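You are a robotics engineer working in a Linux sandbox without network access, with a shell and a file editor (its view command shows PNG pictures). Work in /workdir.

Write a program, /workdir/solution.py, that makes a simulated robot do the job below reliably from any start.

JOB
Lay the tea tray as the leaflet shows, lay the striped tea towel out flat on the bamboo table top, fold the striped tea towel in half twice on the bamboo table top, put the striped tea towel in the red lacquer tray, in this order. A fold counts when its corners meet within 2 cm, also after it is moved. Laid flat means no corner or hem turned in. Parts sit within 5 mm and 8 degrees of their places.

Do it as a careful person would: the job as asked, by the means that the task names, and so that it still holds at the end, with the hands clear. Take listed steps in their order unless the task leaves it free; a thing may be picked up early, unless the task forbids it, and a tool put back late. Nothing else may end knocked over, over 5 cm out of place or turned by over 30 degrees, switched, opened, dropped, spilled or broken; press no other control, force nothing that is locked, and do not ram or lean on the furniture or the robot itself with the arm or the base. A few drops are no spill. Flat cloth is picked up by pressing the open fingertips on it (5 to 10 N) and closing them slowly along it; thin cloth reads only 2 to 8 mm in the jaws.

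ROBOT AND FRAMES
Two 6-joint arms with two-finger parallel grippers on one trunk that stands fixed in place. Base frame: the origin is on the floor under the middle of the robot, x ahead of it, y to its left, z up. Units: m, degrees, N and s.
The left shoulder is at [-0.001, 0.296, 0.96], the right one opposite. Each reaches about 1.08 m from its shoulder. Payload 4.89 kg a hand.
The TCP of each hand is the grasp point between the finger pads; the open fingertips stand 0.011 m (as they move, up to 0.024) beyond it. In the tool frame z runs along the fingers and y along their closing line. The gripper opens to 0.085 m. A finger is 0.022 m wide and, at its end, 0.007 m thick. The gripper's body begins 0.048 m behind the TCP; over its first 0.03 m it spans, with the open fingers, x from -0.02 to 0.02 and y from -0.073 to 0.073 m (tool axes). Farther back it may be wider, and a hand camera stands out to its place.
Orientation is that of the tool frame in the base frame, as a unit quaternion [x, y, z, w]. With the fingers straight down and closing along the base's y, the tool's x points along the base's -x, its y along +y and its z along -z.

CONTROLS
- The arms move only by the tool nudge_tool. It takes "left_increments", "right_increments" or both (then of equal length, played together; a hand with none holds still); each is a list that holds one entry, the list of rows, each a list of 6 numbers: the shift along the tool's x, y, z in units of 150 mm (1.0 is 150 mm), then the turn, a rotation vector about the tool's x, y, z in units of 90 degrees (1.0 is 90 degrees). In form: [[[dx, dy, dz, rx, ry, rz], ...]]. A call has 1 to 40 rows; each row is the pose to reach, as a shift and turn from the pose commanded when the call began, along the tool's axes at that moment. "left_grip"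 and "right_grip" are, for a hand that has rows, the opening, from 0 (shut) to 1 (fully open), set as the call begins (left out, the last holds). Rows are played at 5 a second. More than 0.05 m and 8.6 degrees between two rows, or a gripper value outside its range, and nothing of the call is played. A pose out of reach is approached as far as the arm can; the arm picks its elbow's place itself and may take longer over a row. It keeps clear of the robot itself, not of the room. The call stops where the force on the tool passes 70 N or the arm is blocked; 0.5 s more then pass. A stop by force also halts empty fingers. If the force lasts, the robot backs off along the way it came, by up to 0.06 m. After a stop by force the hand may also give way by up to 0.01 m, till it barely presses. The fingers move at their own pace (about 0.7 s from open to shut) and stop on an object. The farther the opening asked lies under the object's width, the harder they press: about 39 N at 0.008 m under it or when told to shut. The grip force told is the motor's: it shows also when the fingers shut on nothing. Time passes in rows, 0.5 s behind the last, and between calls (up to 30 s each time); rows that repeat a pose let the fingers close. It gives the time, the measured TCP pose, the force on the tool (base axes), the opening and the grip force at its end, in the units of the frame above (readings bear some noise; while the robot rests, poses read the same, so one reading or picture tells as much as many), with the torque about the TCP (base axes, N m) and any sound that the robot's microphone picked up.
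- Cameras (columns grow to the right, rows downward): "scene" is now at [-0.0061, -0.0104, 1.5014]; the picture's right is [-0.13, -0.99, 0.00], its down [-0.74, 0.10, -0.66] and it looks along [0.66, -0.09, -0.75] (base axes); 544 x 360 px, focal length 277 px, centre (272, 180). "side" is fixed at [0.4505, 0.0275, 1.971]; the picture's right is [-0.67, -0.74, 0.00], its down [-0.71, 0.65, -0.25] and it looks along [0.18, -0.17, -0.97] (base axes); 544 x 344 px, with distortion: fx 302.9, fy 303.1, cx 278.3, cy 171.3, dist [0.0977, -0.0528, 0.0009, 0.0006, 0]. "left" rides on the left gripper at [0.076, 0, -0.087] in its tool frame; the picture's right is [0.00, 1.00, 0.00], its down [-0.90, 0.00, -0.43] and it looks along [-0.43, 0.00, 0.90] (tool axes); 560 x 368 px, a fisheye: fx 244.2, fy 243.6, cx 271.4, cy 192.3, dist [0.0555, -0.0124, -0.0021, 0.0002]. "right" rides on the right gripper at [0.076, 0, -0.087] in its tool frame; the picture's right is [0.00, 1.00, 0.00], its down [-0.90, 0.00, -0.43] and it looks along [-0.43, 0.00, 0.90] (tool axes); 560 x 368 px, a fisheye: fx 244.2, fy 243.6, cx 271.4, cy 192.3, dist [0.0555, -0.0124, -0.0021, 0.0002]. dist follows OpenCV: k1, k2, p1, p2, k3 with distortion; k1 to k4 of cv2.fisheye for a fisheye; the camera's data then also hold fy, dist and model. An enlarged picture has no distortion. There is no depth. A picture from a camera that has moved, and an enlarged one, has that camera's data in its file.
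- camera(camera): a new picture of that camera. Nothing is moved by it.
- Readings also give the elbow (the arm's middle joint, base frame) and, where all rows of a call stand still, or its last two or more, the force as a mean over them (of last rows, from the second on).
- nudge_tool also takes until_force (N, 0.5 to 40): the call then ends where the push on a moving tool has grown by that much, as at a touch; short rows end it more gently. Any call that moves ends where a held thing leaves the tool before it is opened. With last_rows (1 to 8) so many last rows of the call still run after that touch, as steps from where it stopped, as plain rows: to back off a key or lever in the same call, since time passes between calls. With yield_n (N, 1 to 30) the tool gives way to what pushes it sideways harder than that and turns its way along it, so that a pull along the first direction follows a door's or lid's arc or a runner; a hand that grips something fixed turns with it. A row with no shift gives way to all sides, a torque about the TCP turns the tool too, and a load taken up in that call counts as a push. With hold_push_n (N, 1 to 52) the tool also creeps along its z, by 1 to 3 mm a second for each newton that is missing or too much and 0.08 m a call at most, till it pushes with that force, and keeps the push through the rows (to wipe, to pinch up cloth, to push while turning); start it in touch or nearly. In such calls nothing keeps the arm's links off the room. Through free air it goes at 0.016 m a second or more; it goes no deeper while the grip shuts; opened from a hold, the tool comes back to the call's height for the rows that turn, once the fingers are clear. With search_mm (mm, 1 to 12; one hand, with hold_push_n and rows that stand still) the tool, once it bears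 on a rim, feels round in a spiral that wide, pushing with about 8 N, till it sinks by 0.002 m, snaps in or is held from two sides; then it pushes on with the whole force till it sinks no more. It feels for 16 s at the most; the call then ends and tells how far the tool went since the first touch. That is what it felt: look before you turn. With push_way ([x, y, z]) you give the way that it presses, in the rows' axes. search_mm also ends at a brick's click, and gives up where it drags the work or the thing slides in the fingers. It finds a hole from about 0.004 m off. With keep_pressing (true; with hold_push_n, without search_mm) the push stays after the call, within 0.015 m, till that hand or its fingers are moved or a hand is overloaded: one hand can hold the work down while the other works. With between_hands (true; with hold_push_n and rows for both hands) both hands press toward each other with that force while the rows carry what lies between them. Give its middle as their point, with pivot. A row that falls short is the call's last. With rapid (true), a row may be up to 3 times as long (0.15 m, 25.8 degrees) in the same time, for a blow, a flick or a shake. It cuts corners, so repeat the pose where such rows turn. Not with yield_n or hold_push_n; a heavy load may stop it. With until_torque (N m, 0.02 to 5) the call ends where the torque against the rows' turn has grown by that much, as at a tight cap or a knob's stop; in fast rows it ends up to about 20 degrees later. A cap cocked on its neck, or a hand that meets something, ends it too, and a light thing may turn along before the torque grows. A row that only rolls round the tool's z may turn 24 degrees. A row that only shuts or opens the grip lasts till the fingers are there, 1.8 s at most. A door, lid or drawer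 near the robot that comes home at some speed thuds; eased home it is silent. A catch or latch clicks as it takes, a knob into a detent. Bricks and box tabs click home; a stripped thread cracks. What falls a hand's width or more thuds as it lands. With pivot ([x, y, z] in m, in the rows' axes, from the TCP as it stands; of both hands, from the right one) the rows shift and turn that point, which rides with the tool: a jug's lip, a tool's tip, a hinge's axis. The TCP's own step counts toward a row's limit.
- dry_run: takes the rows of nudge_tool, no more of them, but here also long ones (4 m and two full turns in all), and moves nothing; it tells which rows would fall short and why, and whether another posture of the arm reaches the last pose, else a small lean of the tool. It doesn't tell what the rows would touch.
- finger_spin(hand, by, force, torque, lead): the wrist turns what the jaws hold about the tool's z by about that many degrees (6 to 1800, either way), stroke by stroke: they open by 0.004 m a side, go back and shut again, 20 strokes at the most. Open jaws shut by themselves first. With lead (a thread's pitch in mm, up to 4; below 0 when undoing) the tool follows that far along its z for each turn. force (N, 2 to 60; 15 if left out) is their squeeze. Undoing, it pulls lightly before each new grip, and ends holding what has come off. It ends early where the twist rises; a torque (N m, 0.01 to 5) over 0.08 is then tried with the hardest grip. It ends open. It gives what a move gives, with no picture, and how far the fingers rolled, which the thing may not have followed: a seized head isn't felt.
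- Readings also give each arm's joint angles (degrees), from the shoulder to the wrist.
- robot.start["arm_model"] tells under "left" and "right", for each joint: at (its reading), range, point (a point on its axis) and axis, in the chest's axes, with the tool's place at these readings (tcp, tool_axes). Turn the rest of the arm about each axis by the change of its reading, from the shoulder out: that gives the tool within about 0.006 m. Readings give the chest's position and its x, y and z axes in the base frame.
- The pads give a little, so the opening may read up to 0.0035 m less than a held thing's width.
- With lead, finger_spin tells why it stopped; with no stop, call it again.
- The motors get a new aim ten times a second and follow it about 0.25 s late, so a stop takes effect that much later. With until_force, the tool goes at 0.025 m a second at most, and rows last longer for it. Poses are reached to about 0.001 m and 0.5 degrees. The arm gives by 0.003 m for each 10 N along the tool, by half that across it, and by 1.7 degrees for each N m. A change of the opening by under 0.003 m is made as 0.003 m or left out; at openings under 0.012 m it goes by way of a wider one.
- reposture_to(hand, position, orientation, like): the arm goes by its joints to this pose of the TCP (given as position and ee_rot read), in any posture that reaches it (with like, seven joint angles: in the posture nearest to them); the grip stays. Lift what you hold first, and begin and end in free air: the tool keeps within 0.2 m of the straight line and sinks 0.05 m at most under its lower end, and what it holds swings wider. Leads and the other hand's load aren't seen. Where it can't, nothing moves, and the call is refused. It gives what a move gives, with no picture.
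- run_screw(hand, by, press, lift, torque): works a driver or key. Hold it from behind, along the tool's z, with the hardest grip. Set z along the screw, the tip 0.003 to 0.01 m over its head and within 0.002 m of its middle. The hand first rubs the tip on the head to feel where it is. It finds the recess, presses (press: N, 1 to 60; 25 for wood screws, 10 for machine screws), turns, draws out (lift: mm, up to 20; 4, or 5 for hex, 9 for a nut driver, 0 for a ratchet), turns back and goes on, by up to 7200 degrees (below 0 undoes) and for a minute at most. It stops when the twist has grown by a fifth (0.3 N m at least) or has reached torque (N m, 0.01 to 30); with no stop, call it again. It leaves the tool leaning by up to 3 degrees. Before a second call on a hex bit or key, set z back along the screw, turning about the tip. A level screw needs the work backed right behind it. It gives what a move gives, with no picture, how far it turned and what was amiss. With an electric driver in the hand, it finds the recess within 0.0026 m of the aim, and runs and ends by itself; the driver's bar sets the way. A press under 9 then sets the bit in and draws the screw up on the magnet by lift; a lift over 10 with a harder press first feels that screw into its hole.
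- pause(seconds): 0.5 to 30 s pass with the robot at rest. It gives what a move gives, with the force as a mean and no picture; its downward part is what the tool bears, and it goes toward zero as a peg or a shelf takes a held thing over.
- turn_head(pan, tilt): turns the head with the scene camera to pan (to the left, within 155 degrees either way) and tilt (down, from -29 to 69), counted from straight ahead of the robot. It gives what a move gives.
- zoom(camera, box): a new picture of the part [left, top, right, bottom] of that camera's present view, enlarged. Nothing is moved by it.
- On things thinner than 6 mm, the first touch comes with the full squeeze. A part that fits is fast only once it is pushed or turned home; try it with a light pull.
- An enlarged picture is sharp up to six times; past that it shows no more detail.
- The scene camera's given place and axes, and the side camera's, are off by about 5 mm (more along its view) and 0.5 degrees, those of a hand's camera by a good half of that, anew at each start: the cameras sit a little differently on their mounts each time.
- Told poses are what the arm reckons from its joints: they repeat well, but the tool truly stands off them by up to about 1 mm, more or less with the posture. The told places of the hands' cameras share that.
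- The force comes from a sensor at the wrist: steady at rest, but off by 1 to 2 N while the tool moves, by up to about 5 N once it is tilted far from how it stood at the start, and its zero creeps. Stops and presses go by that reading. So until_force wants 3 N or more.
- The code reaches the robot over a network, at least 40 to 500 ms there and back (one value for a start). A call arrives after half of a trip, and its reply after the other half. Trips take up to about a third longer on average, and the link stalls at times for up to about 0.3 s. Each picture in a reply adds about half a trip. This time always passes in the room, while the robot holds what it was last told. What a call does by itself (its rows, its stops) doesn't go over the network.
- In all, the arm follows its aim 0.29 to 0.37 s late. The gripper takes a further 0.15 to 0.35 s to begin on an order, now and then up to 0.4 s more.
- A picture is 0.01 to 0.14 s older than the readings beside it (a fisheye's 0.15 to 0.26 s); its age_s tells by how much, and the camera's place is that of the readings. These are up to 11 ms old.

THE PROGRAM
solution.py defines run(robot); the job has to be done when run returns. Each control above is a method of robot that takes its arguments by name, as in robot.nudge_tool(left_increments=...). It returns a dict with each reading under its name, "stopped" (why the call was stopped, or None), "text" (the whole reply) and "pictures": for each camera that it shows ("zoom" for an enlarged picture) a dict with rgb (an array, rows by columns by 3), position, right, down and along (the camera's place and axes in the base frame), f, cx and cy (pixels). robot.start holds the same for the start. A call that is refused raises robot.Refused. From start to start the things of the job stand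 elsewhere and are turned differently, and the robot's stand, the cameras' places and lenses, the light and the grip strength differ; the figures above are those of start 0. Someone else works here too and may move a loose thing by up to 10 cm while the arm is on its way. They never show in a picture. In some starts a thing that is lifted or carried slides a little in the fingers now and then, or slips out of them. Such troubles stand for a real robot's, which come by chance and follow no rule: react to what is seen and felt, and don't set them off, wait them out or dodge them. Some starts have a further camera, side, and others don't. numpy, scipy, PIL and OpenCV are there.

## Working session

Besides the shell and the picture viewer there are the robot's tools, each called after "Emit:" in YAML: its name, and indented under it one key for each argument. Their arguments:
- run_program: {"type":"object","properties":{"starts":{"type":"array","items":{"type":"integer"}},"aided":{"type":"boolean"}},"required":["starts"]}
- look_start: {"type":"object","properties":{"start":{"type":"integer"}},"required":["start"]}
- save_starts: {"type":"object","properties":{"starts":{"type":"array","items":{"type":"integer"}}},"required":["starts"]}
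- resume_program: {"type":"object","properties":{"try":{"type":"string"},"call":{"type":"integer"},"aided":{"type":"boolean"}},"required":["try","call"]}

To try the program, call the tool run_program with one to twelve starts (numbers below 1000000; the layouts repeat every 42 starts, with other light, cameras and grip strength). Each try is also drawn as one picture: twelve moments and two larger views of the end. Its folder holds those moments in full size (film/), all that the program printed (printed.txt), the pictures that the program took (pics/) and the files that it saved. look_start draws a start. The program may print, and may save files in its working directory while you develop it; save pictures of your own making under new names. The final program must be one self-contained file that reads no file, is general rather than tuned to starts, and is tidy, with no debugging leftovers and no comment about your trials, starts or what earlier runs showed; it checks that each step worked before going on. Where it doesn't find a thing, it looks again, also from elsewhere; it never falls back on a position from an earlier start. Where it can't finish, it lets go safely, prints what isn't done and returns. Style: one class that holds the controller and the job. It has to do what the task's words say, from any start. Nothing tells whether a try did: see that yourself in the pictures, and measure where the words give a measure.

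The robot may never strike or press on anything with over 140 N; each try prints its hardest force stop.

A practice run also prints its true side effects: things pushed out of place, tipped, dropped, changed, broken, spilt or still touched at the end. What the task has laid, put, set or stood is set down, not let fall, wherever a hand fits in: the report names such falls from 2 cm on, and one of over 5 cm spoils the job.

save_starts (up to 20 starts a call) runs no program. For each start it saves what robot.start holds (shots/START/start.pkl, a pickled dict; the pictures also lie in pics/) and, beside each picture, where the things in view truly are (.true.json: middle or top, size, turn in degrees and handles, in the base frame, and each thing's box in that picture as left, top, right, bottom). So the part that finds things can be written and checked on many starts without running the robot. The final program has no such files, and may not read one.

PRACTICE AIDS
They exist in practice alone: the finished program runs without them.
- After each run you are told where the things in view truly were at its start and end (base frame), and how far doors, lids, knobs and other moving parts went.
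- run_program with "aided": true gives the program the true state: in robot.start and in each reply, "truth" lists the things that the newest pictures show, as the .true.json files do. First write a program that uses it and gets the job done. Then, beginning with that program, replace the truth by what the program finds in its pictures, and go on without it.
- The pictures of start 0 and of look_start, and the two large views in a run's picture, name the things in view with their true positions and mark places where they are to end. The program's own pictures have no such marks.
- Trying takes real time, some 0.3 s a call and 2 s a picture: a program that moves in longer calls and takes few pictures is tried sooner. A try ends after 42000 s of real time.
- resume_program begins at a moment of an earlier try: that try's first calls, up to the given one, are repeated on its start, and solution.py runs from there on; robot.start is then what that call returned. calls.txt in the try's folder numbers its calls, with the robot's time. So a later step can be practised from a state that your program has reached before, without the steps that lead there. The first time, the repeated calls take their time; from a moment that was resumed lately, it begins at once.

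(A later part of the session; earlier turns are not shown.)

```bash
cd /workdir; cat src/10_geom.py src/20_vision.py
```

```text
def vec(*parts):
    return np.hstack(parts).astype(float)


def norm(v):
    return np.linalg.norm(v, axis=-1)


def unit(v):
    return np.asarray(v, float) / max(norm(v), 1e-9)


def heading(v):
    return np.degrees(np.arctan2(v[1], v[0]))


def towards(degrees):
    return np.stack([np.cos(np.radians(degrees)), np.sin(np.radians(degrees))], -1)


def wrap(degrees, period=360.0):
    return (degrees + period / 2) % period - period / 2


def rot(axis, degrees):
    return cv2.Rodrigues(unit(axis) * np.radians(degrees))[0]


def rotvec(R):
    return Rotation.from_matrix(R).as_rotvec()


def pose(position, yaw=0.0, lean=(0.0, 0.0)):
    """A hand's pose: TCP, turn about the vertical, and the level way (degrees) the fingertips swing."""
    return vec(position, yaw, lean)


def above(p, height):
    return p + vec(height * Z, 0, 0, 0)


def axes(p):
    """The tool's axes at a pose."""
    swing = cv2.Rodrigues(np.radians([p[5], -p[4], 0.0]))[0]
    return swing @ rot(Z, p[3]) @ np.diag([-1.0, 1.0, -1.0])


def pose_of(position, R):
    lean = unit(R[:2, 2]) * np.degrees(np.arccos(np.clip(-R[2, 2], -1, 1)))
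    turn = axes(pose(position, 0.0, lean)).T @ R
    return pose(position, -heading(turn[:2, 0]), lean)


def arm_chain(model, chest):
    """The moving joints of an arm, in the base frame."""
    keep = [i for i, a in enumerate(model["axis"]) if norm(a) > 0.5]
    return {"keep": keep, "at": np.array(model["at"])[keep], "range": np.array(model["range"])[keep],
            "point": np.array(model["point"])[keep] + chest, "axis": [unit(model["axis"][i]) for i in keep],
            "tcp": np.array(model["tcp"]) + chest, "axes": np.array(model["tool_axes"]).T}


def forward(arm, joints):
    """TCP, tool axes, joint points and joint axes of an arm."""
    R, t, points, ways = np.eye(3), np.zeros(3), [], []
    for p, a, angle in zip(arm["point"], arm["axis"], np.radians(joints - arm["at"])):
        points.append(R @ p + t)
        ways.append(R @ a)
        turn = cv2.Rodrigues(a * angle)[0]
        t, R = t + R @ (p - turn @ p), R @ turn
    return R @ arm["tcp"] + t, R @ arm["axes"], np.array(points), np.array(ways)


def inverse(arm, p, joints):
    """Joint angles for a pose, well inside their ranges and near the given ones, or None."""
    R, (low, high) = axes(p), (arm["range"] + JOINT_MARGINS).T
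    for _ in range(30):
        tcp, now, points, ways = forward(arm, joints)
        error = vec(p[:3] - tcp, 0.3 * cv2.Rodrigues(R @ now.T)[0].ravel())
        if norm(error) < 5e-4:
            return joints
        J = np.vstack([np.cross(ways, tcp - points).T, 0.3 * ways.T])
        step = np.degrees(np.linalg.solve(J.T @ J + 1e-4 * np.eye(6), J.T @ error))
        joints = np.clip(joints + step * min(1, 30 / np.abs(step).max()), low, high)
    return None


def fingertip(opening):
    """How far the fingertips stand beyond the TCP."""
    return np.sqrt(0.055 ** 2 - (opening / 2 - 0.006) ** 2) - 0.030


def tip_pose(spot, yaw, lean, opening):
    """The pose at which the fingertips have their lowest edge at a spot."""
    p = pose(spot, yaw, lean)
    R = axes(p)
    p[:3] += np.abs(R[2, :2]) @ (0.011, opening / 2 + 0.007) * Z - fingertip(opening) * R[:, 2]
    return p


def laying_track(end, way, length, drag):
    """Fingertip places that lay hanging cloth out behind them, so that its hem trails from the first touch."""
    height = np.array([1.02, 0.95, 0.83, 0.62, 0.36, 0.1, 0]) * length
    return end + np.outer((LAYING - 1) * (length + drag), way) + np.outer(height, Z)


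def trailing_track(start, goal, last):
    """Fingertip places that draw the folded towel by its near left corner over a rim, to arrive with a heading;
    and how far the towel has swung round at each of them."""
    way = vec(towards(last), 0)
    knots = [start, start + (0.03, 0.055, 0.01), np.maximum(goal - 0.24 * way, start + (0.03, 0.075, 0.027)),
             goal - 0.07 * way + 0.022 * Z, goal]
    spots = np.vstack([np.linspace(a, b, 7)[1:] for a, b in zip(knots, knots[1:])])
    axle, swings = start[:2] + TRAILING * towards(-40), []
    for spot in spots[:, :2]:
        axle = spot + TRAILING * unit(axle - spot)
        swings.append(wrap(heading(axle - spot) + 40))
    return spots, swings


def finger_sections(opening):
    """Cross-sections (z, half width, inner y, outer y) of a finger, from its tip back."""
    tip, y = fingertip(opening), opening / 2
    return [(tip, 0.011, y, y + 0.007), (tip - 0.037, 0.0135, y, y + 0.017),
            (tip - 0.05, 0.018, y, y + 0.03), (-0.078, 0.02, 0.035, 0.073)]


def hand_hull(opening):
    """Points on the outside of the gripper and its camera, in the tool's axes."""
    sections = np.array(finger_sections(opening))
    sections = np.vstack([np.linspace(a, b, 4) for a, b in zip(sections, sections[1:])])
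    fingers = [(a * x, side * y, z) for z, x, *ys in sections for y in ys for a in (-1, 0, 1) for side in (-1, 1)]
    body = [(*0.04 * towards(a), z) for a in range(0, 360, 45) for z in (-0.08, -0.12)]
    camera = [(0.076 + x, y, -0.095 + z) for x in (-0.02, 0.03) for y in (-0.025, 0, 0.025) for z in (-0.025, 0.02)]
    return np.array(fingers + body + camera)


def arm_balls(arm, joints):
    """The forearm and the wrist as balls: rows of x, y, z and radius."""
    tcp, R, points, _ = forward(arm, joints)
    chain = [*points[2:5], tcp - 0.242 * R[:, 2], tcp - 0.12 * R[:, 2]]
    balls = np.vstack([np.linspace(a + 0.02 * unit(a - b), b, 10) for a, b in zip(chain, chain[1:])])
    return np.c_[balls, np.full(len(balls), 0.05)]


def project(pic, points):
    """Pixels at which a picture shows points of the base frame."""
    d = np.asarray(points, float) - pic["position"]
    x, y, z = d @ pic["right"], d @ pic["down"], d @ pic["along"]
    if pic.get("model") == "fisheye":
        r = np.maximum(np.hypot(x, y), 1e-9)
        t = np.minimum(np.arctan2(r, z), 1.5)
        scale = t * (1 + sum(k * t ** (2 * i + 2) for i, k in enumerate(pic["dist"]))) / r
    else:
        scale = 1 / np.maximum(z, 1e-3)
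    return np.stack([pic["cx"] + pic["f"] * x * scale,
                     pic["cy"] + pic.get("fy", pic["f"]) * y * scale], -1) - 0.5


def finger_blocks(opening):
    """The fingers and the palm as convex blocks of points, in the tool's axes."""
    sections = finger_sections(opening)
    blocks = [[(a * (x + 0.001), side * y, z + 0.002) for z, x, y0, y1 in pair
               for a in (-1, 1) for y in (y0 - 0.003, y1 + 0.004)]
              for side in (-1, 1) for pair in zip(sections, sections[1:])]
    blocks.append([(x, y, z) for x in (-0.032, 0.034) for y in (-0.04, 0.04) for z in (-0.056, -0.08)])
    return np.array(blocks)


def unhidden(pic, blocks):
    """Mask of the pixels that show the room and not one of the convex blocks."""
    mask = np.ones(pic["rgb"].shape[:2], np.uint8)
    if pic.get("model") == "fisheye":
        mask = cv2.circle(mask * 0, (int(pic["cx"]), int(pic["cy"])), int(1.08 * pic["f"]), 1, -1)
    for block in blocks:
        pixels = np.clip(project(pic, block), -1e4, 1e4)
        cv2.fillConvexPoly(mask, cv2.convexHull(pixels.astype(np.int32)), 0)
    return mask


def wood_colour(rgb, mask):
    """The bamboo's colour in a picture: the reference for all other colours in it."""
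    c = rgb[::3, ::3][mask[::3, ::3] > 0].astype(np.float32) + 1
    r, g, b = c.T
    wood = (r > 70) & (g / r > 0.6) & ((g / r < 0.95) | (r > GLARE)) & (b / g < 0.8)
    clear = wood & (r < GLARE)
    if clear.sum() < 50:
        return np.median(c[wood] if wood.any() else c, axis=0)
    return np.median(c[clear] / b[clear, None], axis=0) * np.median(b[wood])


def toned(rgb, mask):
    """A picture's colours as multiples of the bamboo's. Overexposed bamboo gets its own colour back."""
    tone = (rgb.astype(np.float32) + 1) / wood_colour(rgb, mask)
    green, blue = hues(tone)
    glaring = (rgb[..., 0] > GLARE) & (green > -0.03) & (blue < np.interp(rgb[..., 1], (GLARE - 5, GLARE + 7), (0.15, 0.29)))
    tone[glaring] = tone[glaring, 2:]
    return tone


def sample(pic, points):
    """Colours (as multiples of the bamboo's) at a 2-D array of points, and which of them are in view."""
    uv = np.clip(project(pic, points), -1e4, 1e4).astype(np.float32)
    seen = cv2.remap(pic["mask"], uv, None, cv2.INTER_NEAREST) > 0
    return cv2.remap(pic["tone"], uv, None, cv2.INTER_LINEAR, borderMode=cv2.BORDER_REPLICATE), seen


def grid(centre, half, step, z):
    """A level grid of points; its first index runs along x, its second along y."""
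    hx, hy = (np.round(np.broadcast_to(half, 2) / step)).astype(int)
    x, y = np.mgrid[-hx:hx + 1, -hy:hy + 1] * step
    return np.stack([x + centre[0], y + centre[1], np.full(x.shape, z)], -1)


def remounted(pic, mount):
    """The picture with its camera shifted (m) and turned (rad) in the camera's own axes."""
    C = np.stack([pic["right"], pic["down"], pic["along"]], 1)
    right, below, along = (C @ cv2.Rodrigues(mount[3:])[0]).T
    return {**pic, "position": pic["position"] + C @ mount[:3], "right": right, "down": below, "along": along}


def hues(tone):
    """How much greener than red, and how much bluer than green, a colour is than the bamboo."""
    light = np.log(tone + 0.02)
    return light[..., 1] - light[..., 0], light[..., 2] - light[..., 1]


def clay_share(tone):
    green, blue = hues(tone)
    return np.clip((0.5 * blue - green) / 0.22, 0, 1)


def materials(tone):
    green, blue = hues(tone)
    return {"wood": (np.abs(green) < 0.09) & (blue + green < 0.22) & (blue < 0.16),
            "pale": (green > 0.09) & (green < 0.3) & (blue + green > 0.26),
            "teal": (green > 0.31) & (blue > 0.2),
            "clay": (0.5 * blue - green > 0.12) & (green < -0.04),
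            "red": green < -0.2}


def disc(radius):
    n = int(np.ceil(radius))
    return (np.hypot(*np.mgrid[-n:n + 1, -n:n + 1]) <= radius).astype(np.uint8)


def grown(mask, radius):
    change = cv2.dilate if radius > 0 else cv2.erode
    return change(mask.astype(np.uint8), disc(abs(radius))) > 0


def largest(mask, weight=None):
    """The connected part of a mask with the most pixels, or the most weight."""
    labels, count = ndimage.label(mask)
    sums = np.bincount(labels[mask if weight is None else mask & weight], minlength=count + 1)
    return (labels == sums.argmax()) & mask


def round_spots(mask, points, radius, least, allowed=True):
    """Middles of the round patches of that radius in a mask, the clearest first."""
    step = points[1, 0, 0] - points[0, 0, 0]
    kernels = [disc(r / step).astype(np.float32) for r in (0.9 * radius, radius + 0.004, radius + 0.011)]
    inner, near, far = (cv2.filter2D(mask.astype(np.float32), -1, k) for k in kernels)
    score = (inner / kernels[0].sum() - 0.8 * (far - near) / (kernels[2].sum() - kernels[1].sum())) * allowed
    spots = []
    while score.max() > least:
        spots.append(points.reshape(-1, 3)[score.argmax()])
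        score[norm(points - spots[-1]) < 1.7 * radius] = 0
    return spots


def fit_ring(pic, guess, radius, shade, reach=0.012):
    """Finds a level ring across which shade(colour) rises outward: its middle and its radius, or None."""
    step = 0.0005
    points = grid(guess, radius + reach + 0.003, step, guess[2])
    tone, seen = sample(pic, points)
    slopes = np.array(np.gradient(cv2.GaussianBlur(shade(tone), (0, 0), 1.2))) * seen
    slopes /= np.hypot(*slopes) + np.percentile(np.hypot(*slopes), 90) + 1e-6
    n = int(radius / step) + 5
    way = np.mgrid[-n:n + 1, -n:n + 1] * step / radius
    band = np.exp(-((np.hypot(*way) - 1) * radius / 0.0008) ** 2)
    votes = sum(cv2.filter2D(s, -1, w * band) for s, w in zip(slopes, way))
    centre = points.reshape(-1, 3)[np.argmax(np.where(norm(points - guess) < reach, votes, -np.inf))]

    rays, radii = towards(np.arange(0, 360, 3)), radius + np.arange(-0.003, 0.003, 0.0001)
    tone, seen = sample(pic, centre + radii[:, None] * np.c_[rays, np.zeros(len(rays))][:, None])
    rise = ndimage.gaussian_filter(shade(tone), (0.7, 3), order=(0, 1), mode=("wrap", "nearest"))
    usable = seen.all(1) & (rise.max(1) > 0.25 * np.percentile(rise.max(1), 80))
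    if usable.mean() < 0.35:
        return None
    A, found = np.c_[rays, np.ones(len(rays))][usable], radii[rise.argmax(1)][usable]
    fit = vec(0, 0, np.median(found))
    for width in (0.001, 0.0006, 0.0004, 0.0003, 0.0003):
        weight = 1 / (1 + ((found - A @ fit) / width) ** 2)
        fit = np.linalg.lstsq(A * weight[:, None], found * weight, rcond=None)[0]
    if np.sum(np.abs(found - A @ fit) < 0.0005) < max(0.3 * len(rays), 0.55 * seen.all(1).sum()):
        return None
    return centre + vec(fit[:2], 0), fit[2]
```

```bash
cd /workdir; cat src/40_ctrl.py src/50_tea.py
```

```text
class TeaJob:
    """The controller and the job. A step that can't be done raises RuntimeError."""

    def __init__(self, robot):
        self.robot = robot
        self.first = self.now = robot.start
        chest = np.array(robot.start["chest position"])
        self.arm = {h: arm_chain(robot.start["arm_model"][h], chest) for h in HANDS}
        self.mount = {h: np.zeros(6) for h in HANDS}
        self.wall = None
        self.front = None
        self.back = None
        self.tray = None
        self.seated = {}
        self.red_tray = None
        self.lane = None

    # ---------------------------------------------------------------- moving

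    def call(self, name, **arguments):
        reply = getattr(self.robot, name)(**arguments)
        if "left_position" in reply:
            self.now = reply
        return reply

    def frame(self, hand):
        return np.array(self.now[hand + "_position"]), Rotation.from_quat(self.now[hand + "_ee_rot"]).as_matrix()

    def at(self, hand):
        return pose_of(*self.frame(hand))

    def tip(self, hand):
        tcp, R = self.frame(hand)
        return tcp + fingertip(self.opening(hand)) * R[:, 2]

    def opening(self, hand):
        return self.now[hand + "_gripper_width"]

    def joints(self, hand):
        return np.array(self.now[hand + "_joint angles"])[self.arm[hand]["keep"]]

    def posture(self, hand, p):
        """The joint angles at a pose; None if it is out of reach."""
        arm = self.arm[hand]
        seed = arm["at"].copy()
        seed[-1] += np.sign(arm["axis"][-1][2]) * (p[3] - pose_of(arm["tcp"], arm["axes"])[3])
        return inverse(arm, p, seed)

    def gap_between(self, poses):
        """How far the two arms stay from each other at their poses."""
        a, b = (np.vstack([arm_balls(self.arm[h], self.posture(h, p)),
                           np.pad(p[:3] + hand_hull(PINCH) @ axes(p).T, ((0, 0), (0, 1)))]) for h, p in poses.items())
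        return (norm(a[:, None, :3] - b[:, :3]) - a[:, 3:] - b[:, 3]).min()

    def wall_room(self, hand, p, opening=OPEN):
        """How far arm and hand stay from the wall at a pose; None if it is out of reach."""
        arm, joints = self.arm[hand], self.posture(hand, p)
        if joints is None:
            return None
        if self.wall is None:
            return np.inf
        points = forward(arm, joints)[2]
        if (points[4, ::2] < TRUNK).all() or norm(points[4] - self.arm[OTHER[hand]]["point"][0]) < SHOULDER_ROOM:
            return None
        return min((points[2:, 1] - LINK_RADII).min(), (p[:3] + hand_hull(opening) @ axes(p).T)[:, 1].min()) - self.wall

    def possible(self, hand, p, opening=OPEN, margin=WALL_MARGIN):
        room = self.wall_room(hand, p, opening)
        return room is not None and room >= margin

    def leaned(self, hand, spot, yaw=0.0, lean=(0.0, 0.0), opening=OPEN):
        """A pose with the fingertips at a spot, leaning as little more as reach and wall require."""
        outward = unit(spot[:2] - self.arm[hand]["point"][0][:2])
        more = [d * way for d in range(5, 61, 5) for way in (outward, -Y[:2], unit(outward - Y[:2]), -outward)]
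        for extra in [np.zeros(2)] + more:
            p = tip_pose(spot, yaw, lean + extra, opening)
            if self.possible(hand, p, opening):
                return p
        raise RuntimeError(f"the {hand} hand can't reach {np.round(spot, 2)}")

    def move(self, paths, speed=0.22, turn=38.0, grip=None, hold=0, **options):
        """Leads one or both hands through lists of poses; tells why they were stopped, or None."""
        knots = {h: np.vstack([self.at(h), path]) for h, path in paths.items()}
        seconds = 1e-3
        for k in knots.values():
            d = np.diff(k, axis=0)
            swing = np.hypot(d[:, 3], norm(d[:, 4:])) + 0.3 * np.minimum(np.abs(d[:, 3]), norm(d[:, 4:]))
            seconds = np.maximum(seconds, np.maximum(norm(d[:, :3]) / speed, swing / turn))
        times = vec(0, np.cumsum(seconds))
        count = int(np.ceil(times[-1] * 5))
        steps = np.ones(1) if times[-1] < 0.1 else vec(0.5, np.ones(count - 1), 0.5)
        moments = np.cumsum(vec(steps, np.zeros(hold))) / steps.sum() * times[-1]
        rows = {h: np.stack([np.interp(moments, times, c) for c in k.T], 1) for h, k in knots.items()}
        return self.play(rows, grip, **options)

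    def play(self, rows, grip=None, **options):
        for hand, poses in rows.items():
            limit = min(0.002, (self.wall_room(hand, self.at(hand), self.opening(hand)) or 0) - 0.002)
            rooms = [self.wall_room(hand, p, self.opening(hand)) for p in poses[::-3]]
            if any(room is not None and room < limit for room in rooms):
                raise RuntimeError(f"the {hand} arm's way leads into the wall")
        count = len(next(iter(rows.values())))
        for part in np.array_split(np.arange(count), int(np.ceil(count / 40))):
            arguments = dict(options)
            for hand, poses in rows.items():
                tcp, R = self.frame(hand)
                arguments[hand + "_increments"] = [[
                    vec((p[:3] - tcp) @ R / 0.15, rotvec(R.T @ axes(p)) / (np.pi / 2)).tolist() for p in poses[part]]]
                if grip is not None:
                    arguments[hand + "_grip"] = float(np.clip(grip / OPEN, 0, 1))
            stopped = self.call("nudge_tool", **arguments)["stopped"]
            if stopped:
                return stopped
            if not options and any(norm((self.at(h) - poses[part[-1]])[:3]) > 0.025 for h, poses in rows.items()):
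                return "out of reach"
        return None

    def go(self, hand, *path, **how):
        return self.move({hand: path}, **how)

    def shifted(self, hand, by):
        return self.at(hand) + vec(by, 0, 0, 0)

    def set_grip(self, hands, opening, **how):
        return self.move({h: [self.at(h)] for h in hands}, grip=opening, **how)

    # ---------------------------------------------------------------- looking

    def look(self, hand, at=None, radius=None):
        """A picture from a hand's camera; with a point and a radius, an enlarged one of that spot."""
        tcp, R = self.frame(hand)
        if at is None:
            pic = self.call("camera", camera=hand)["pictures"][hand]
        else:
            pic = self.call("zoom", camera=hand, box=self.zoom_box(hand, at, radius))["pictures"]["zoom"]
        pic = remounted(pic, self.mount[hand])
        ahead = [b for b in self.arm_blocks(OTHER[hand]) if ((b - pic["position"]) @ pic["along"]).min() > 0.02]
        pic["mask"] = unhidden(pic, [*(tcp + finger_blocks(self.opening(hand)) @ R.T), *ahead])
        pic["tone"] = toned(pic["rgb"], pic["mask"])
        return pic

    def arm_blocks(self, hand):
        tcp, R = self.frame(hand)
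        hull = hand_hull(self.opening(hand))
        ball = [vec(np.cos(up) * towards(a), np.sin(up)) for a in range(0, 360, 45) for up in (-1, 0, 1)]
        return [*(tcp + finger_blocks(self.opening(hand)) @ R.T), tcp + hull[hull[:, 2] < -0.069] @ R.T,
                *(b[:3] + 1.1 * b[3] * np.array(ball) for b in arm_balls(self.arm[hand], self.joints(hand)))]

    def zoom_box(self, hand, at, radius):
        first, (tcp, R) = self.first, self.frame(hand)
        wide = first["pictures"][hand]
        spot = first[hand + "_position"] + Rotation.from_quat(first[hand + "_ee_rot"]).apply((at - tcp) @ R)
        size = np.array(wide["rgb"].shape[1::-1])
        half = np.clip(wide["f"] * np.arctan(radius / norm(spot - wide["position"])), 35, size[1] / 2)
        middle = np.clip(project(wide, spot), half, size - half)
        return [int(v) for v in vec(middle - half, middle + half)]

    # ---------------------------------------------------------------- the workplace

    def off_wall(self, hand, p, opening=OPEN):
        """The pose, moved away from the wall if it lies too near it."""
        for _ in range(3):
            room = self.wall_room(hand, p, opening)
            if room is None or room > WALL_MARGIN / 2:
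                break
            p = p + vec(0, WALL_MARGIN - room, 0, 0, 0, 0)
        return p

    def in_reach(self, hand, p):
        """The pose, leaning as little more as the arm's reach requires."""
        outward = unit(p[:2] - self.arm[hand]["point"][0][:2])
        leaning = (p + vec(0, 0, 0, 0, more * outward) for more in sorted(range(-40, 41, 5), key=abs))
        return next((q for q in leaning if self.wall_room(hand, q) is not None), p)

    def route(self, hand, target, height=TRAVEL):
        """A way for an empty hand: up to a safe height, across, and down."""
        ends = [self.in_reach(hand, vec(p[:2], max(p[2], height), p[3:])) for p in (self.at(hand), target)]
        across = [self.off_wall(hand, self.in_reach(hand, p), self.opening(hand)) for p in np.linspace(*ends, 7)[1:-1]]
        return [ends[0], *across, ends[1], target]

    def travel(self, targets, height=TRAVEL, **how):
        stopped = self.move({h: self.route(h, p, height) for h, p in targets.items()}, hold=1, **how)
        if stopped:
            raise RuntimeError(f"a hand was stopped on its way ({stopped})")

    def find_workplace(self):
        """Finds the table's edges, the leaflet and the tea tray, and how the right camera sits."""
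        self.travel({"left": LEFT_REST, "right": pose((0.6, -0.3, 1.1))})
        for attempt, (x, y) in enumerate(((0.6, -0.3), (0.5, -0.3), (0.7, -0.3), (0.55, -0.2), (0.6, -0.35), (0.45, -0.25))):
            self.travel({"right": self.leaned("right", vec(x, y, 1.1))})
            rough = find_table(self.look("right"))
            if None in rough:
                continue
            self.front, self.wall = rough
            pic = self.overview(attempt)
            tray = find_tea_tray(pic)
            fitted = tray is not None and fit_mount([self.view_tray(tray, yaw) for yaw in (-75, 0, 75)], tray)
            if not fitted:
                continue
            pic = remounted(pic, fitted[0])
            edges = find_table(pic)
            if None not in edges and np.abs(np.subtract(edges, rough)).max() < 0.02:
                (self.mount["right"], self.tray), (self.front, self.wall) = fitted, edges
                self.back = find_leaflet(pic, self.tray[0] + TRAY_HALF[1])
                return
        raise RuntimeError("the table's edges and the tea tray were not found")

    def view_tray(self, tray, yaw):
        spot = on_tray(tray, (0.015, 0), TRAY_TOP)[0]
        self.travel({"right": self.leaned("right", spot + vec(0.03 * towards(yaw), 0.15), yaw)}, grip=OPEN)
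        return self.look("right", spot, 0.12)

    def overview(self, attempt=0):
        """A picture of the table's right half, each further attempt from another place."""
        offset = ((0, 0), (-0.04, 0.12), (0.04, -0.05), (0, 0.25))[attempt % 4]
        self.travel({"right": self.leaned("right", vec(vec(self.front + 0.2, self.wall + 0.26) + offset, 1.07))},
                    grip=OPEN)
        return self.look("right")

    def sightings(self, pic):
        return find_parts(pic, vec(self.front, self.back - 0.02, self.wall, self.wall + 0.9))

    def loose_parts(self, pic):
        """The parts that aren't seated, each with its foot on the table, on the tray or in a recess."""
        parts = []
        for kind, foot in self.sightings(pic):
            sunk = raised(pic, foot, RECESS_FLOOR)
            if norm(on_tray(self.tray, RECESSES, RECESS_FLOOR) - sunk).min() < 0.006:
                foot = sunk
            elif self.over_tea_tray(sunk):
                foot = raised(pic, foot, TRAY_TOP)
            if all(norm((foot - seat)[:2]) > 0.02 for seat in self.seated.values()):
                parts.append((kind, foot))
        return parts

    def over_tea_tray(self, points):
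        return (np.abs((points[..., :2] - self.tray[:2]) @ rot(Z, self.tray[2])[:2, :2]) < TRAY_HALF).all(-1)

    def fixtures(self, loose=()):
        """How high the tea tray, the leaflet, the seated parts and some loose ones stand."""
        points = map_points()
        layers = [TRAY_TOP * self.over_tea_tray(points), np.clip(2 * (points[..., 0] - self.back), 0, 0.3)]
        for kind, foot in [*loose, *((PLACES[slot][0], foot) for slot, foot in self.seated.items())]:
            top = foot[2] - TABLE + PARTS[kind]["height"]
            layers.append(top * (norm(points[..., :2] - foot[:2]) < PARTS[kind]["radius"]))
        for middle, radius in teapot_limbs(self.seated[0], self.tray[2]) if 0 in self.seated else []:
            layers.append((middle[2] + radius - TABLE) * (norm(points[..., :2] - middle[:2]) < radius))
        return TABLE + np.max(layers, axis=0)

    def height_map(self, pic, without):
        """How high things stand on the table, leaving out the part whose foot is given."""
        points = map_points()
        tone, seen = sample(pic, points)
        made = materials(tone)
        teal = grown(made["teal"] & seen & (points[..., 0] > self.front), -1)
        cloth = grown(teal, 6) & ~made["wood"]
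        heap = cloth * np.minimum(0.015 + MAP_STEP * ndimage.distance_transform_edt(cloth), 0.08)
        lacquer = 0.02 * grown(grown(made["red"] & seen, -16), 18)
        loose = [part for part in self.loose_parts(pic) if norm(part[1][:2] - without[:2]) > 0.02]
        return np.maximum(self.fixtures(loose), TABLE + np.maximum(heap, lacquer))

    # ---------------------------------------------------------------- the tea tray

    def lay_tea_tray(self):
        """Brings each part to its place, again and again till it is seen to sit there."""
        misses = 0
        for _ in range(30):
            wide = self.overview(misses // 2)
            rough = find_tea_tray(wide, self.sightings(wide), self.tray)
            astray = len(self.seated) == len(PLACES) and self.loose_parts(wide)
            if misses or astray or rough is None or tray_shift(rough, self.tray) > 0.009:
                self.inspect_tray(self.tray if rough is None else rough)
            slot = min(set(range(len(PLACES))) - set(self.seated), default=None)
            if slot is None:
                return
            misses = 0 if self.set_part(slot, wide, misses) else misses + 1
            if misses > 8:
                break
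        raise RuntimeError(f"the {PLACES[slot][0]} could not be set in its place")

    def set_part(self, slot, wide, attempt):
        try:
            found = self.locate(slot, wide, attempt)
            return found and self.transfer(slot, *found) and self.sits(slot)
        except RuntimeError as trouble:
            print(f"Taking the {PLACES[slot][0]} anew: {trouble}.")
            self.put_part_down()
            return False

    def put_part_down(self):
        """Lowers whatever the right hand holds till it stands, and lets go."""
        if self.now["right_gripper_force"] > 5:
            self.go("right", self.shifted("right", -0.2 * Z), speed=0.025, until_force=3.5)
            self.set_grip(["right"], self.opening("right") + GRIP_PLAY, hold=3)

    def inspect_tray(self, rough):
        """Measures anew where the tea tray stands, and which parts sit in their places on it."""
        pics = [self.view_tray(rough, yaw) for yaw in (-20, 60)]
        marks, recesses = {}, {}
        for pic in pics:
            recesses.update(find_recesses(pic, rough))
            for slot, (kind, recess, _) in enumerate(PLACES):
                foot = measure_part(pic, kind, place_of(rough, slot), 0.008)
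                if foot is not None:
                    marks[recess] = foot
        marks = recesses if len(recesses) > 1 else {**marks, **recesses}
        if len(marks) > 1 and tray_shift(fit_tray(rough, marks), self.tray) > (0.001 if marks is recesses else 0.004):
            self.tray = fit_tray(rough, marks)
        self.seated = {}
        for slot in range(len(PLACES)):
            any(self.sits(slot, pic) for pic in pics)

    def place(self, slot):
        return self.seated[0] + LID_SEAT * Z if slot == 1 and 0 in self.seated else place_of(self.tray, slot)

    def locate(self, slot, wide, attempt):
        """A loose part for a place: its foot, its spout's heading if it has one, and the things round it."""
        kind = PLACES[slot][0]
        wanted = sum(k == kind and s not in self.seated for s, (k, _, _) in enumerate(PLACES))
        loose = [foot for k, foot in self.loose_parts(wide) if k == kind][:wanted + attempt]
        for rough in sorted(loose, key=lambda foot: norm(foot[:2] - self.tray[:2])) + [self.place(slot)]:
            spot = vec(rough[0] + 0.02, max(rough[1], self.wall + 0.12), TRAVEL)
            self.travel({"right": self.leaned("right", spot)}, grip=OPEN)
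            near = self.look("right", rough + 0.02 * Z, 0.1)
            foot = measure_part(near, kind, rough, 0.02)
            if foot is not None:
                heights = self.height_map(wide, foot)
                return foot, self.spout_heading(near, foot) if kind == "teapot" else None, heights
        return None

    def spout_heading(self, pic, foot):
        """Where spout and handle look too much alike, a view from their side tells them apart."""
        spout, lead = find_spout([pic], foot)
        if lead < 40:
            yaw = wrap(spout + 90, 180)
            spot = vec(foot[:2] - 0.04 * towards(yaw), TRAVEL)
            self.travel({"right": self.leaned("right", np.maximum(spot, (0, self.wall + 0.13, 0)), yaw)})
            spout, _ = find_spout([pic, self.look("right", foot + 0.03 * Z, 0.1)], foot)
        return spout

    def sits(self, slot, pic=None):
        """Tells whether a part is seen in its place, and notes it."""
        kind, place = PLACES[slot][0], self.place(slot)
        pic = pic or self.look("right", place + 0.02 * Z, 0.08)
        foot, play = measure_part(pic, kind, place, 0.008), max(PARTS[kind]["play"], 0.0036)
        if foot is None and kind == "teapot":
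            lid, play = find_knob(pic, place + LID_SEAT * Z, 0.01), 2 * play
            foot = None if lid is None else lid - LID_SEAT * Z
        if foot is None or norm(foot - place) > play:
            return False
        if kind == "teapot" and abs(wrap(find_spout([pic], foot)[0] - self.tray[2], 180)) > 5.5:
            return False
        self.seated[slot] = foot
        return True

    def plan_transfer(self, kind, foot, spout, heights, place, turn):
        """The poses in which to take and to set down a part; turn None leaves its heading free."""
        opening = PARTS[kind]["grip"][0] + GRIP_PLAY
        yaws = range(-165, 166, 15) if spout is None else [
            wrap(spout + side + off) for side in (0, 180) for off in range(-40, 41, 10)]
        for margin, higher in ((0.010, 0), (0.005, 0), (0.005, 0.012 * (kind != "lid")), (0.0025, 0)):
            ground, plans = widened(heights, margin), []

            def fits(p):
                hull = p[:3] + hand_hull(opening) @ axes(p).T
                return ((hull[:, 2] > map_height(ground, hull) + 0.001).all()
                        and self.possible("right", p, opening, min(WALL_MARGIN, 2 * margin)))

            for tilt in range(-55, 31, 5):
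                takes = [p for p in (hold_pose(kind, foot, yaw, tilt, higher) for yaw in yaws) if fits(p)]
                if turn is None:
                    sets = [p for p in (hold_pose(kind, place, yaw, tilt, higher) for yaw in yaws) if takes and fits(p)]
                    pairs = [(a, b) for a in takes for b in sets]
                else:
                    pairs = [(a, hold_pose(kind, place, wrap(a[3] + turn), tilt, higher)) for a in takes]
                    pairs = [(a, b) for a, b in pairs if fits(b)]
                for a, b in pairs:
                    askew = 0 if spout is None else abs(wrap(a[3] - spout, 180))
                    cost = abs(tilt + 5) + max(tilt, 0) + abs(a[3] - b[3]) / 8 + abs(a[3] - 30) / 15 + askew / 3
                    plans.append((cost, a, b))
            if plans:
                return min(plans, key=lambda plan: plan[0])[1:]
        return None

    def plan_stopover(self, kind, foot, spout, heights, turn):
        """A free spot away from the wall where a part can be set down and taken anew, with the poses for it."""
        spots = grid((self.front + 0.17, self.wall + 0.35), (0.12, 0.24), 0.015, TABLE).reshape(-1, 3)
        for room in (0.085, 0.07):
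            free = spots[map_height(widened(heights, room), spots) < TABLE + 0.002]
            cost = norm(free - foot) + 3 * np.maximum(self.wall + 0.22 - free[:, 1], 0)
            for spot in free[np.argsort(cost)[:6:2]]:
                for share in (1, 0.7, 0.4) if turn else (1,):
                    plan = self.plan_transfer(kind, foot, spout, heights, spot, turn and turn * share)
                    if plan:
                        return spot, plan
        raise RuntimeError(f"the {kind} stands where the hand can't take it")

    def transfer(self, slot, foot, spout, heights):
        """Moves a part toward its place; tells whether it was set down there.
        One that sits badly on the tray may be leaning, so it is first stood on the table."""
        kind, place = PLACES[slot][0], self.place(slot)
        width = PARTS[kind]["grip"][0]
        turn = None if spout is None else wrap(self.tray[2] - spout)
        goal, plan = place, None if foot[2] > TABLE + 0.01 else self.plan_transfer(kind, foot, spout, heights, place, turn)
        if plan is None:
            goal, plan = self.plan_stopover(kind, foot, spout, heights, turn)
        take, put = plan
        done = (self.take_part(kind, foot, take)
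                and self.carry_part(kind, take[:3] - foot, put, goal, heights)
                and self.set_part_down(kind, put))
        self.set_grip(["right"], width + GRIP_PLAY)
        self.go("right", self.shifted("right", 0.03 * Z), self.shifted("right", (0, 0.003, 0.08)), speed=0.1, hold=1)
        return done and goal is place

    def take_part(self, kind, foot, take):
        width = PARTS[kind]["grip"][0]
        self.travel({"right": above(take, 0.055)}, grip=width + GRIP_PLAY)
        exact = measure_part(self.look("right", foot + PARTS[kind]["ring"][1] * Z, 0.05), kind, foot, 0.008)
        if exact is not None:
            take = take + pose(exact - foot)
        elif foot[2] < TABLE + 0.01:
            return False
        self.go("right", above(take, PARTS[kind]["height"] - PARTS[kind]["low"] + 0.005), speed=0.1)
        if self.go("right", take, speed=0.025, until_force=5):
            return False
        self.set_grip(["right"], width - 0.011, hold=4)
        return self.holds(kind)

    def holds(self, kind):
        return abs(self.opening("right") + 0.0015 - PARTS[kind]["grip"][0]) < 0.006

    def carry_part(self, kind, reach, put, goal, heights):
        """Carries the held part upright to just above its goal, low and round what is in the way."""
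        start, width = self.at("right"), PARTS[kind]["grip"][0]
        origin = start[:3] - reach
        under_part, under_hand = widened(heights, PARTS[kind]["radius"] + 0.012), widened(heights, 0.012)
        under_limbs = widened(heights, 0.07) - 0.012 if kind == "teapot" else under_part
        turns = np.linspace(0, put[3] - start[3], 31)
        bends = grid((origin + goal) / 2, 0.12, 0.03, TABLE).reshape(-1, 3)
        bends = np.maximum(bends, (self.front + 0.04, min(origin[1], goal[1]), 0))
        tracks = [np.vstack([np.linspace(origin, b, 16), np.linspace(b, goal, 16)[1:]]) for b in bends]
        track = min(tracks, key=lambda t: norm(np.diff(t[:, :2], axis=0)) @ (1 + 100 * (map_height(under_part, t[1:]) - TABLE)))
        path = []
        for spot, turn in zip(track, turns):
            R = rot(Z, turn)
            p = pose(vec(spot[:2], TABLE) + R @ reach, start[3] + turn, R[:2, :2] @ start[4:])
            p = self.off_wall("right", p, width)
            hull, spot = p[:3] + hand_hull(width) @ axes(p).T, p[:3] - R @ reach
            p[2] += 0.012 + max(map_height(under_part, spot) - TABLE, map_height(under_limbs, spot) - TABLE,
                                (map_height(under_hand, hull) - hull[:, 2]).max())
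            path.append(p)
        path = np.array(path)
        along = vec(0, np.cumsum(norm(np.diff(path[:, :2], axis=0))))
        path[:, 2] = (path[:, 2] - np.abs(along - along[:, None])).max(1)
        stopped = self.go("right", vec(start[:2], path[0, 2], start[3:]), *path, above(put, HOVER), speed=0.055, hold=1)
        return not stopped and self.holds(kind)

    def set_part_down(self, kind, put):
        """Lowers the part into its seat; if it has slid in the fingers and won't sink, feels for the deepest spot."""
        aims = [put + pose(vec(side * PARTS[kind]["play"] * towards(put[3]), 0)) for side in (0, 1, -1, 2, -2)]
        heights = []
        for aim in aims:
            heights.append(self.lower_part(aim, rise=0.007 if heights else 0))
            if not self.holds(kind) or heights[-1] < put[2] + 0.002:
                break
        else:
            self.lower_part(aims[np.argmax(np.array(heights) < min(heights) + 0.0015)], rise=0.007)
        return self.holds(kind)

    def lower_part(self, aim, rise):
        """Lowers the hand at a pose till the part touches; tells how high the hand then is."""
        lifted = self.shifted("right", rise * Z)
        self.go("right", lifted, vec(aim[:2], lifted[2], aim[3:]), speed=0.03, hold=1)
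        self.go("right", above(aim, -0.03), speed=0.007, until_force=3.5)
        return self.at("right")[2]
```

```bash
cd /workdir; cat src/*.py > solution.py; python3 -c "import ast;ast.parse(open('solution.py').read())"; python3 -m pyflakes solution.py 2>&1 | head; wc -l solution.py; awk 'length>125' solution.py | wc -l
```

```text
python3.13: No module named pyflakes
1767 solution.py
2
```

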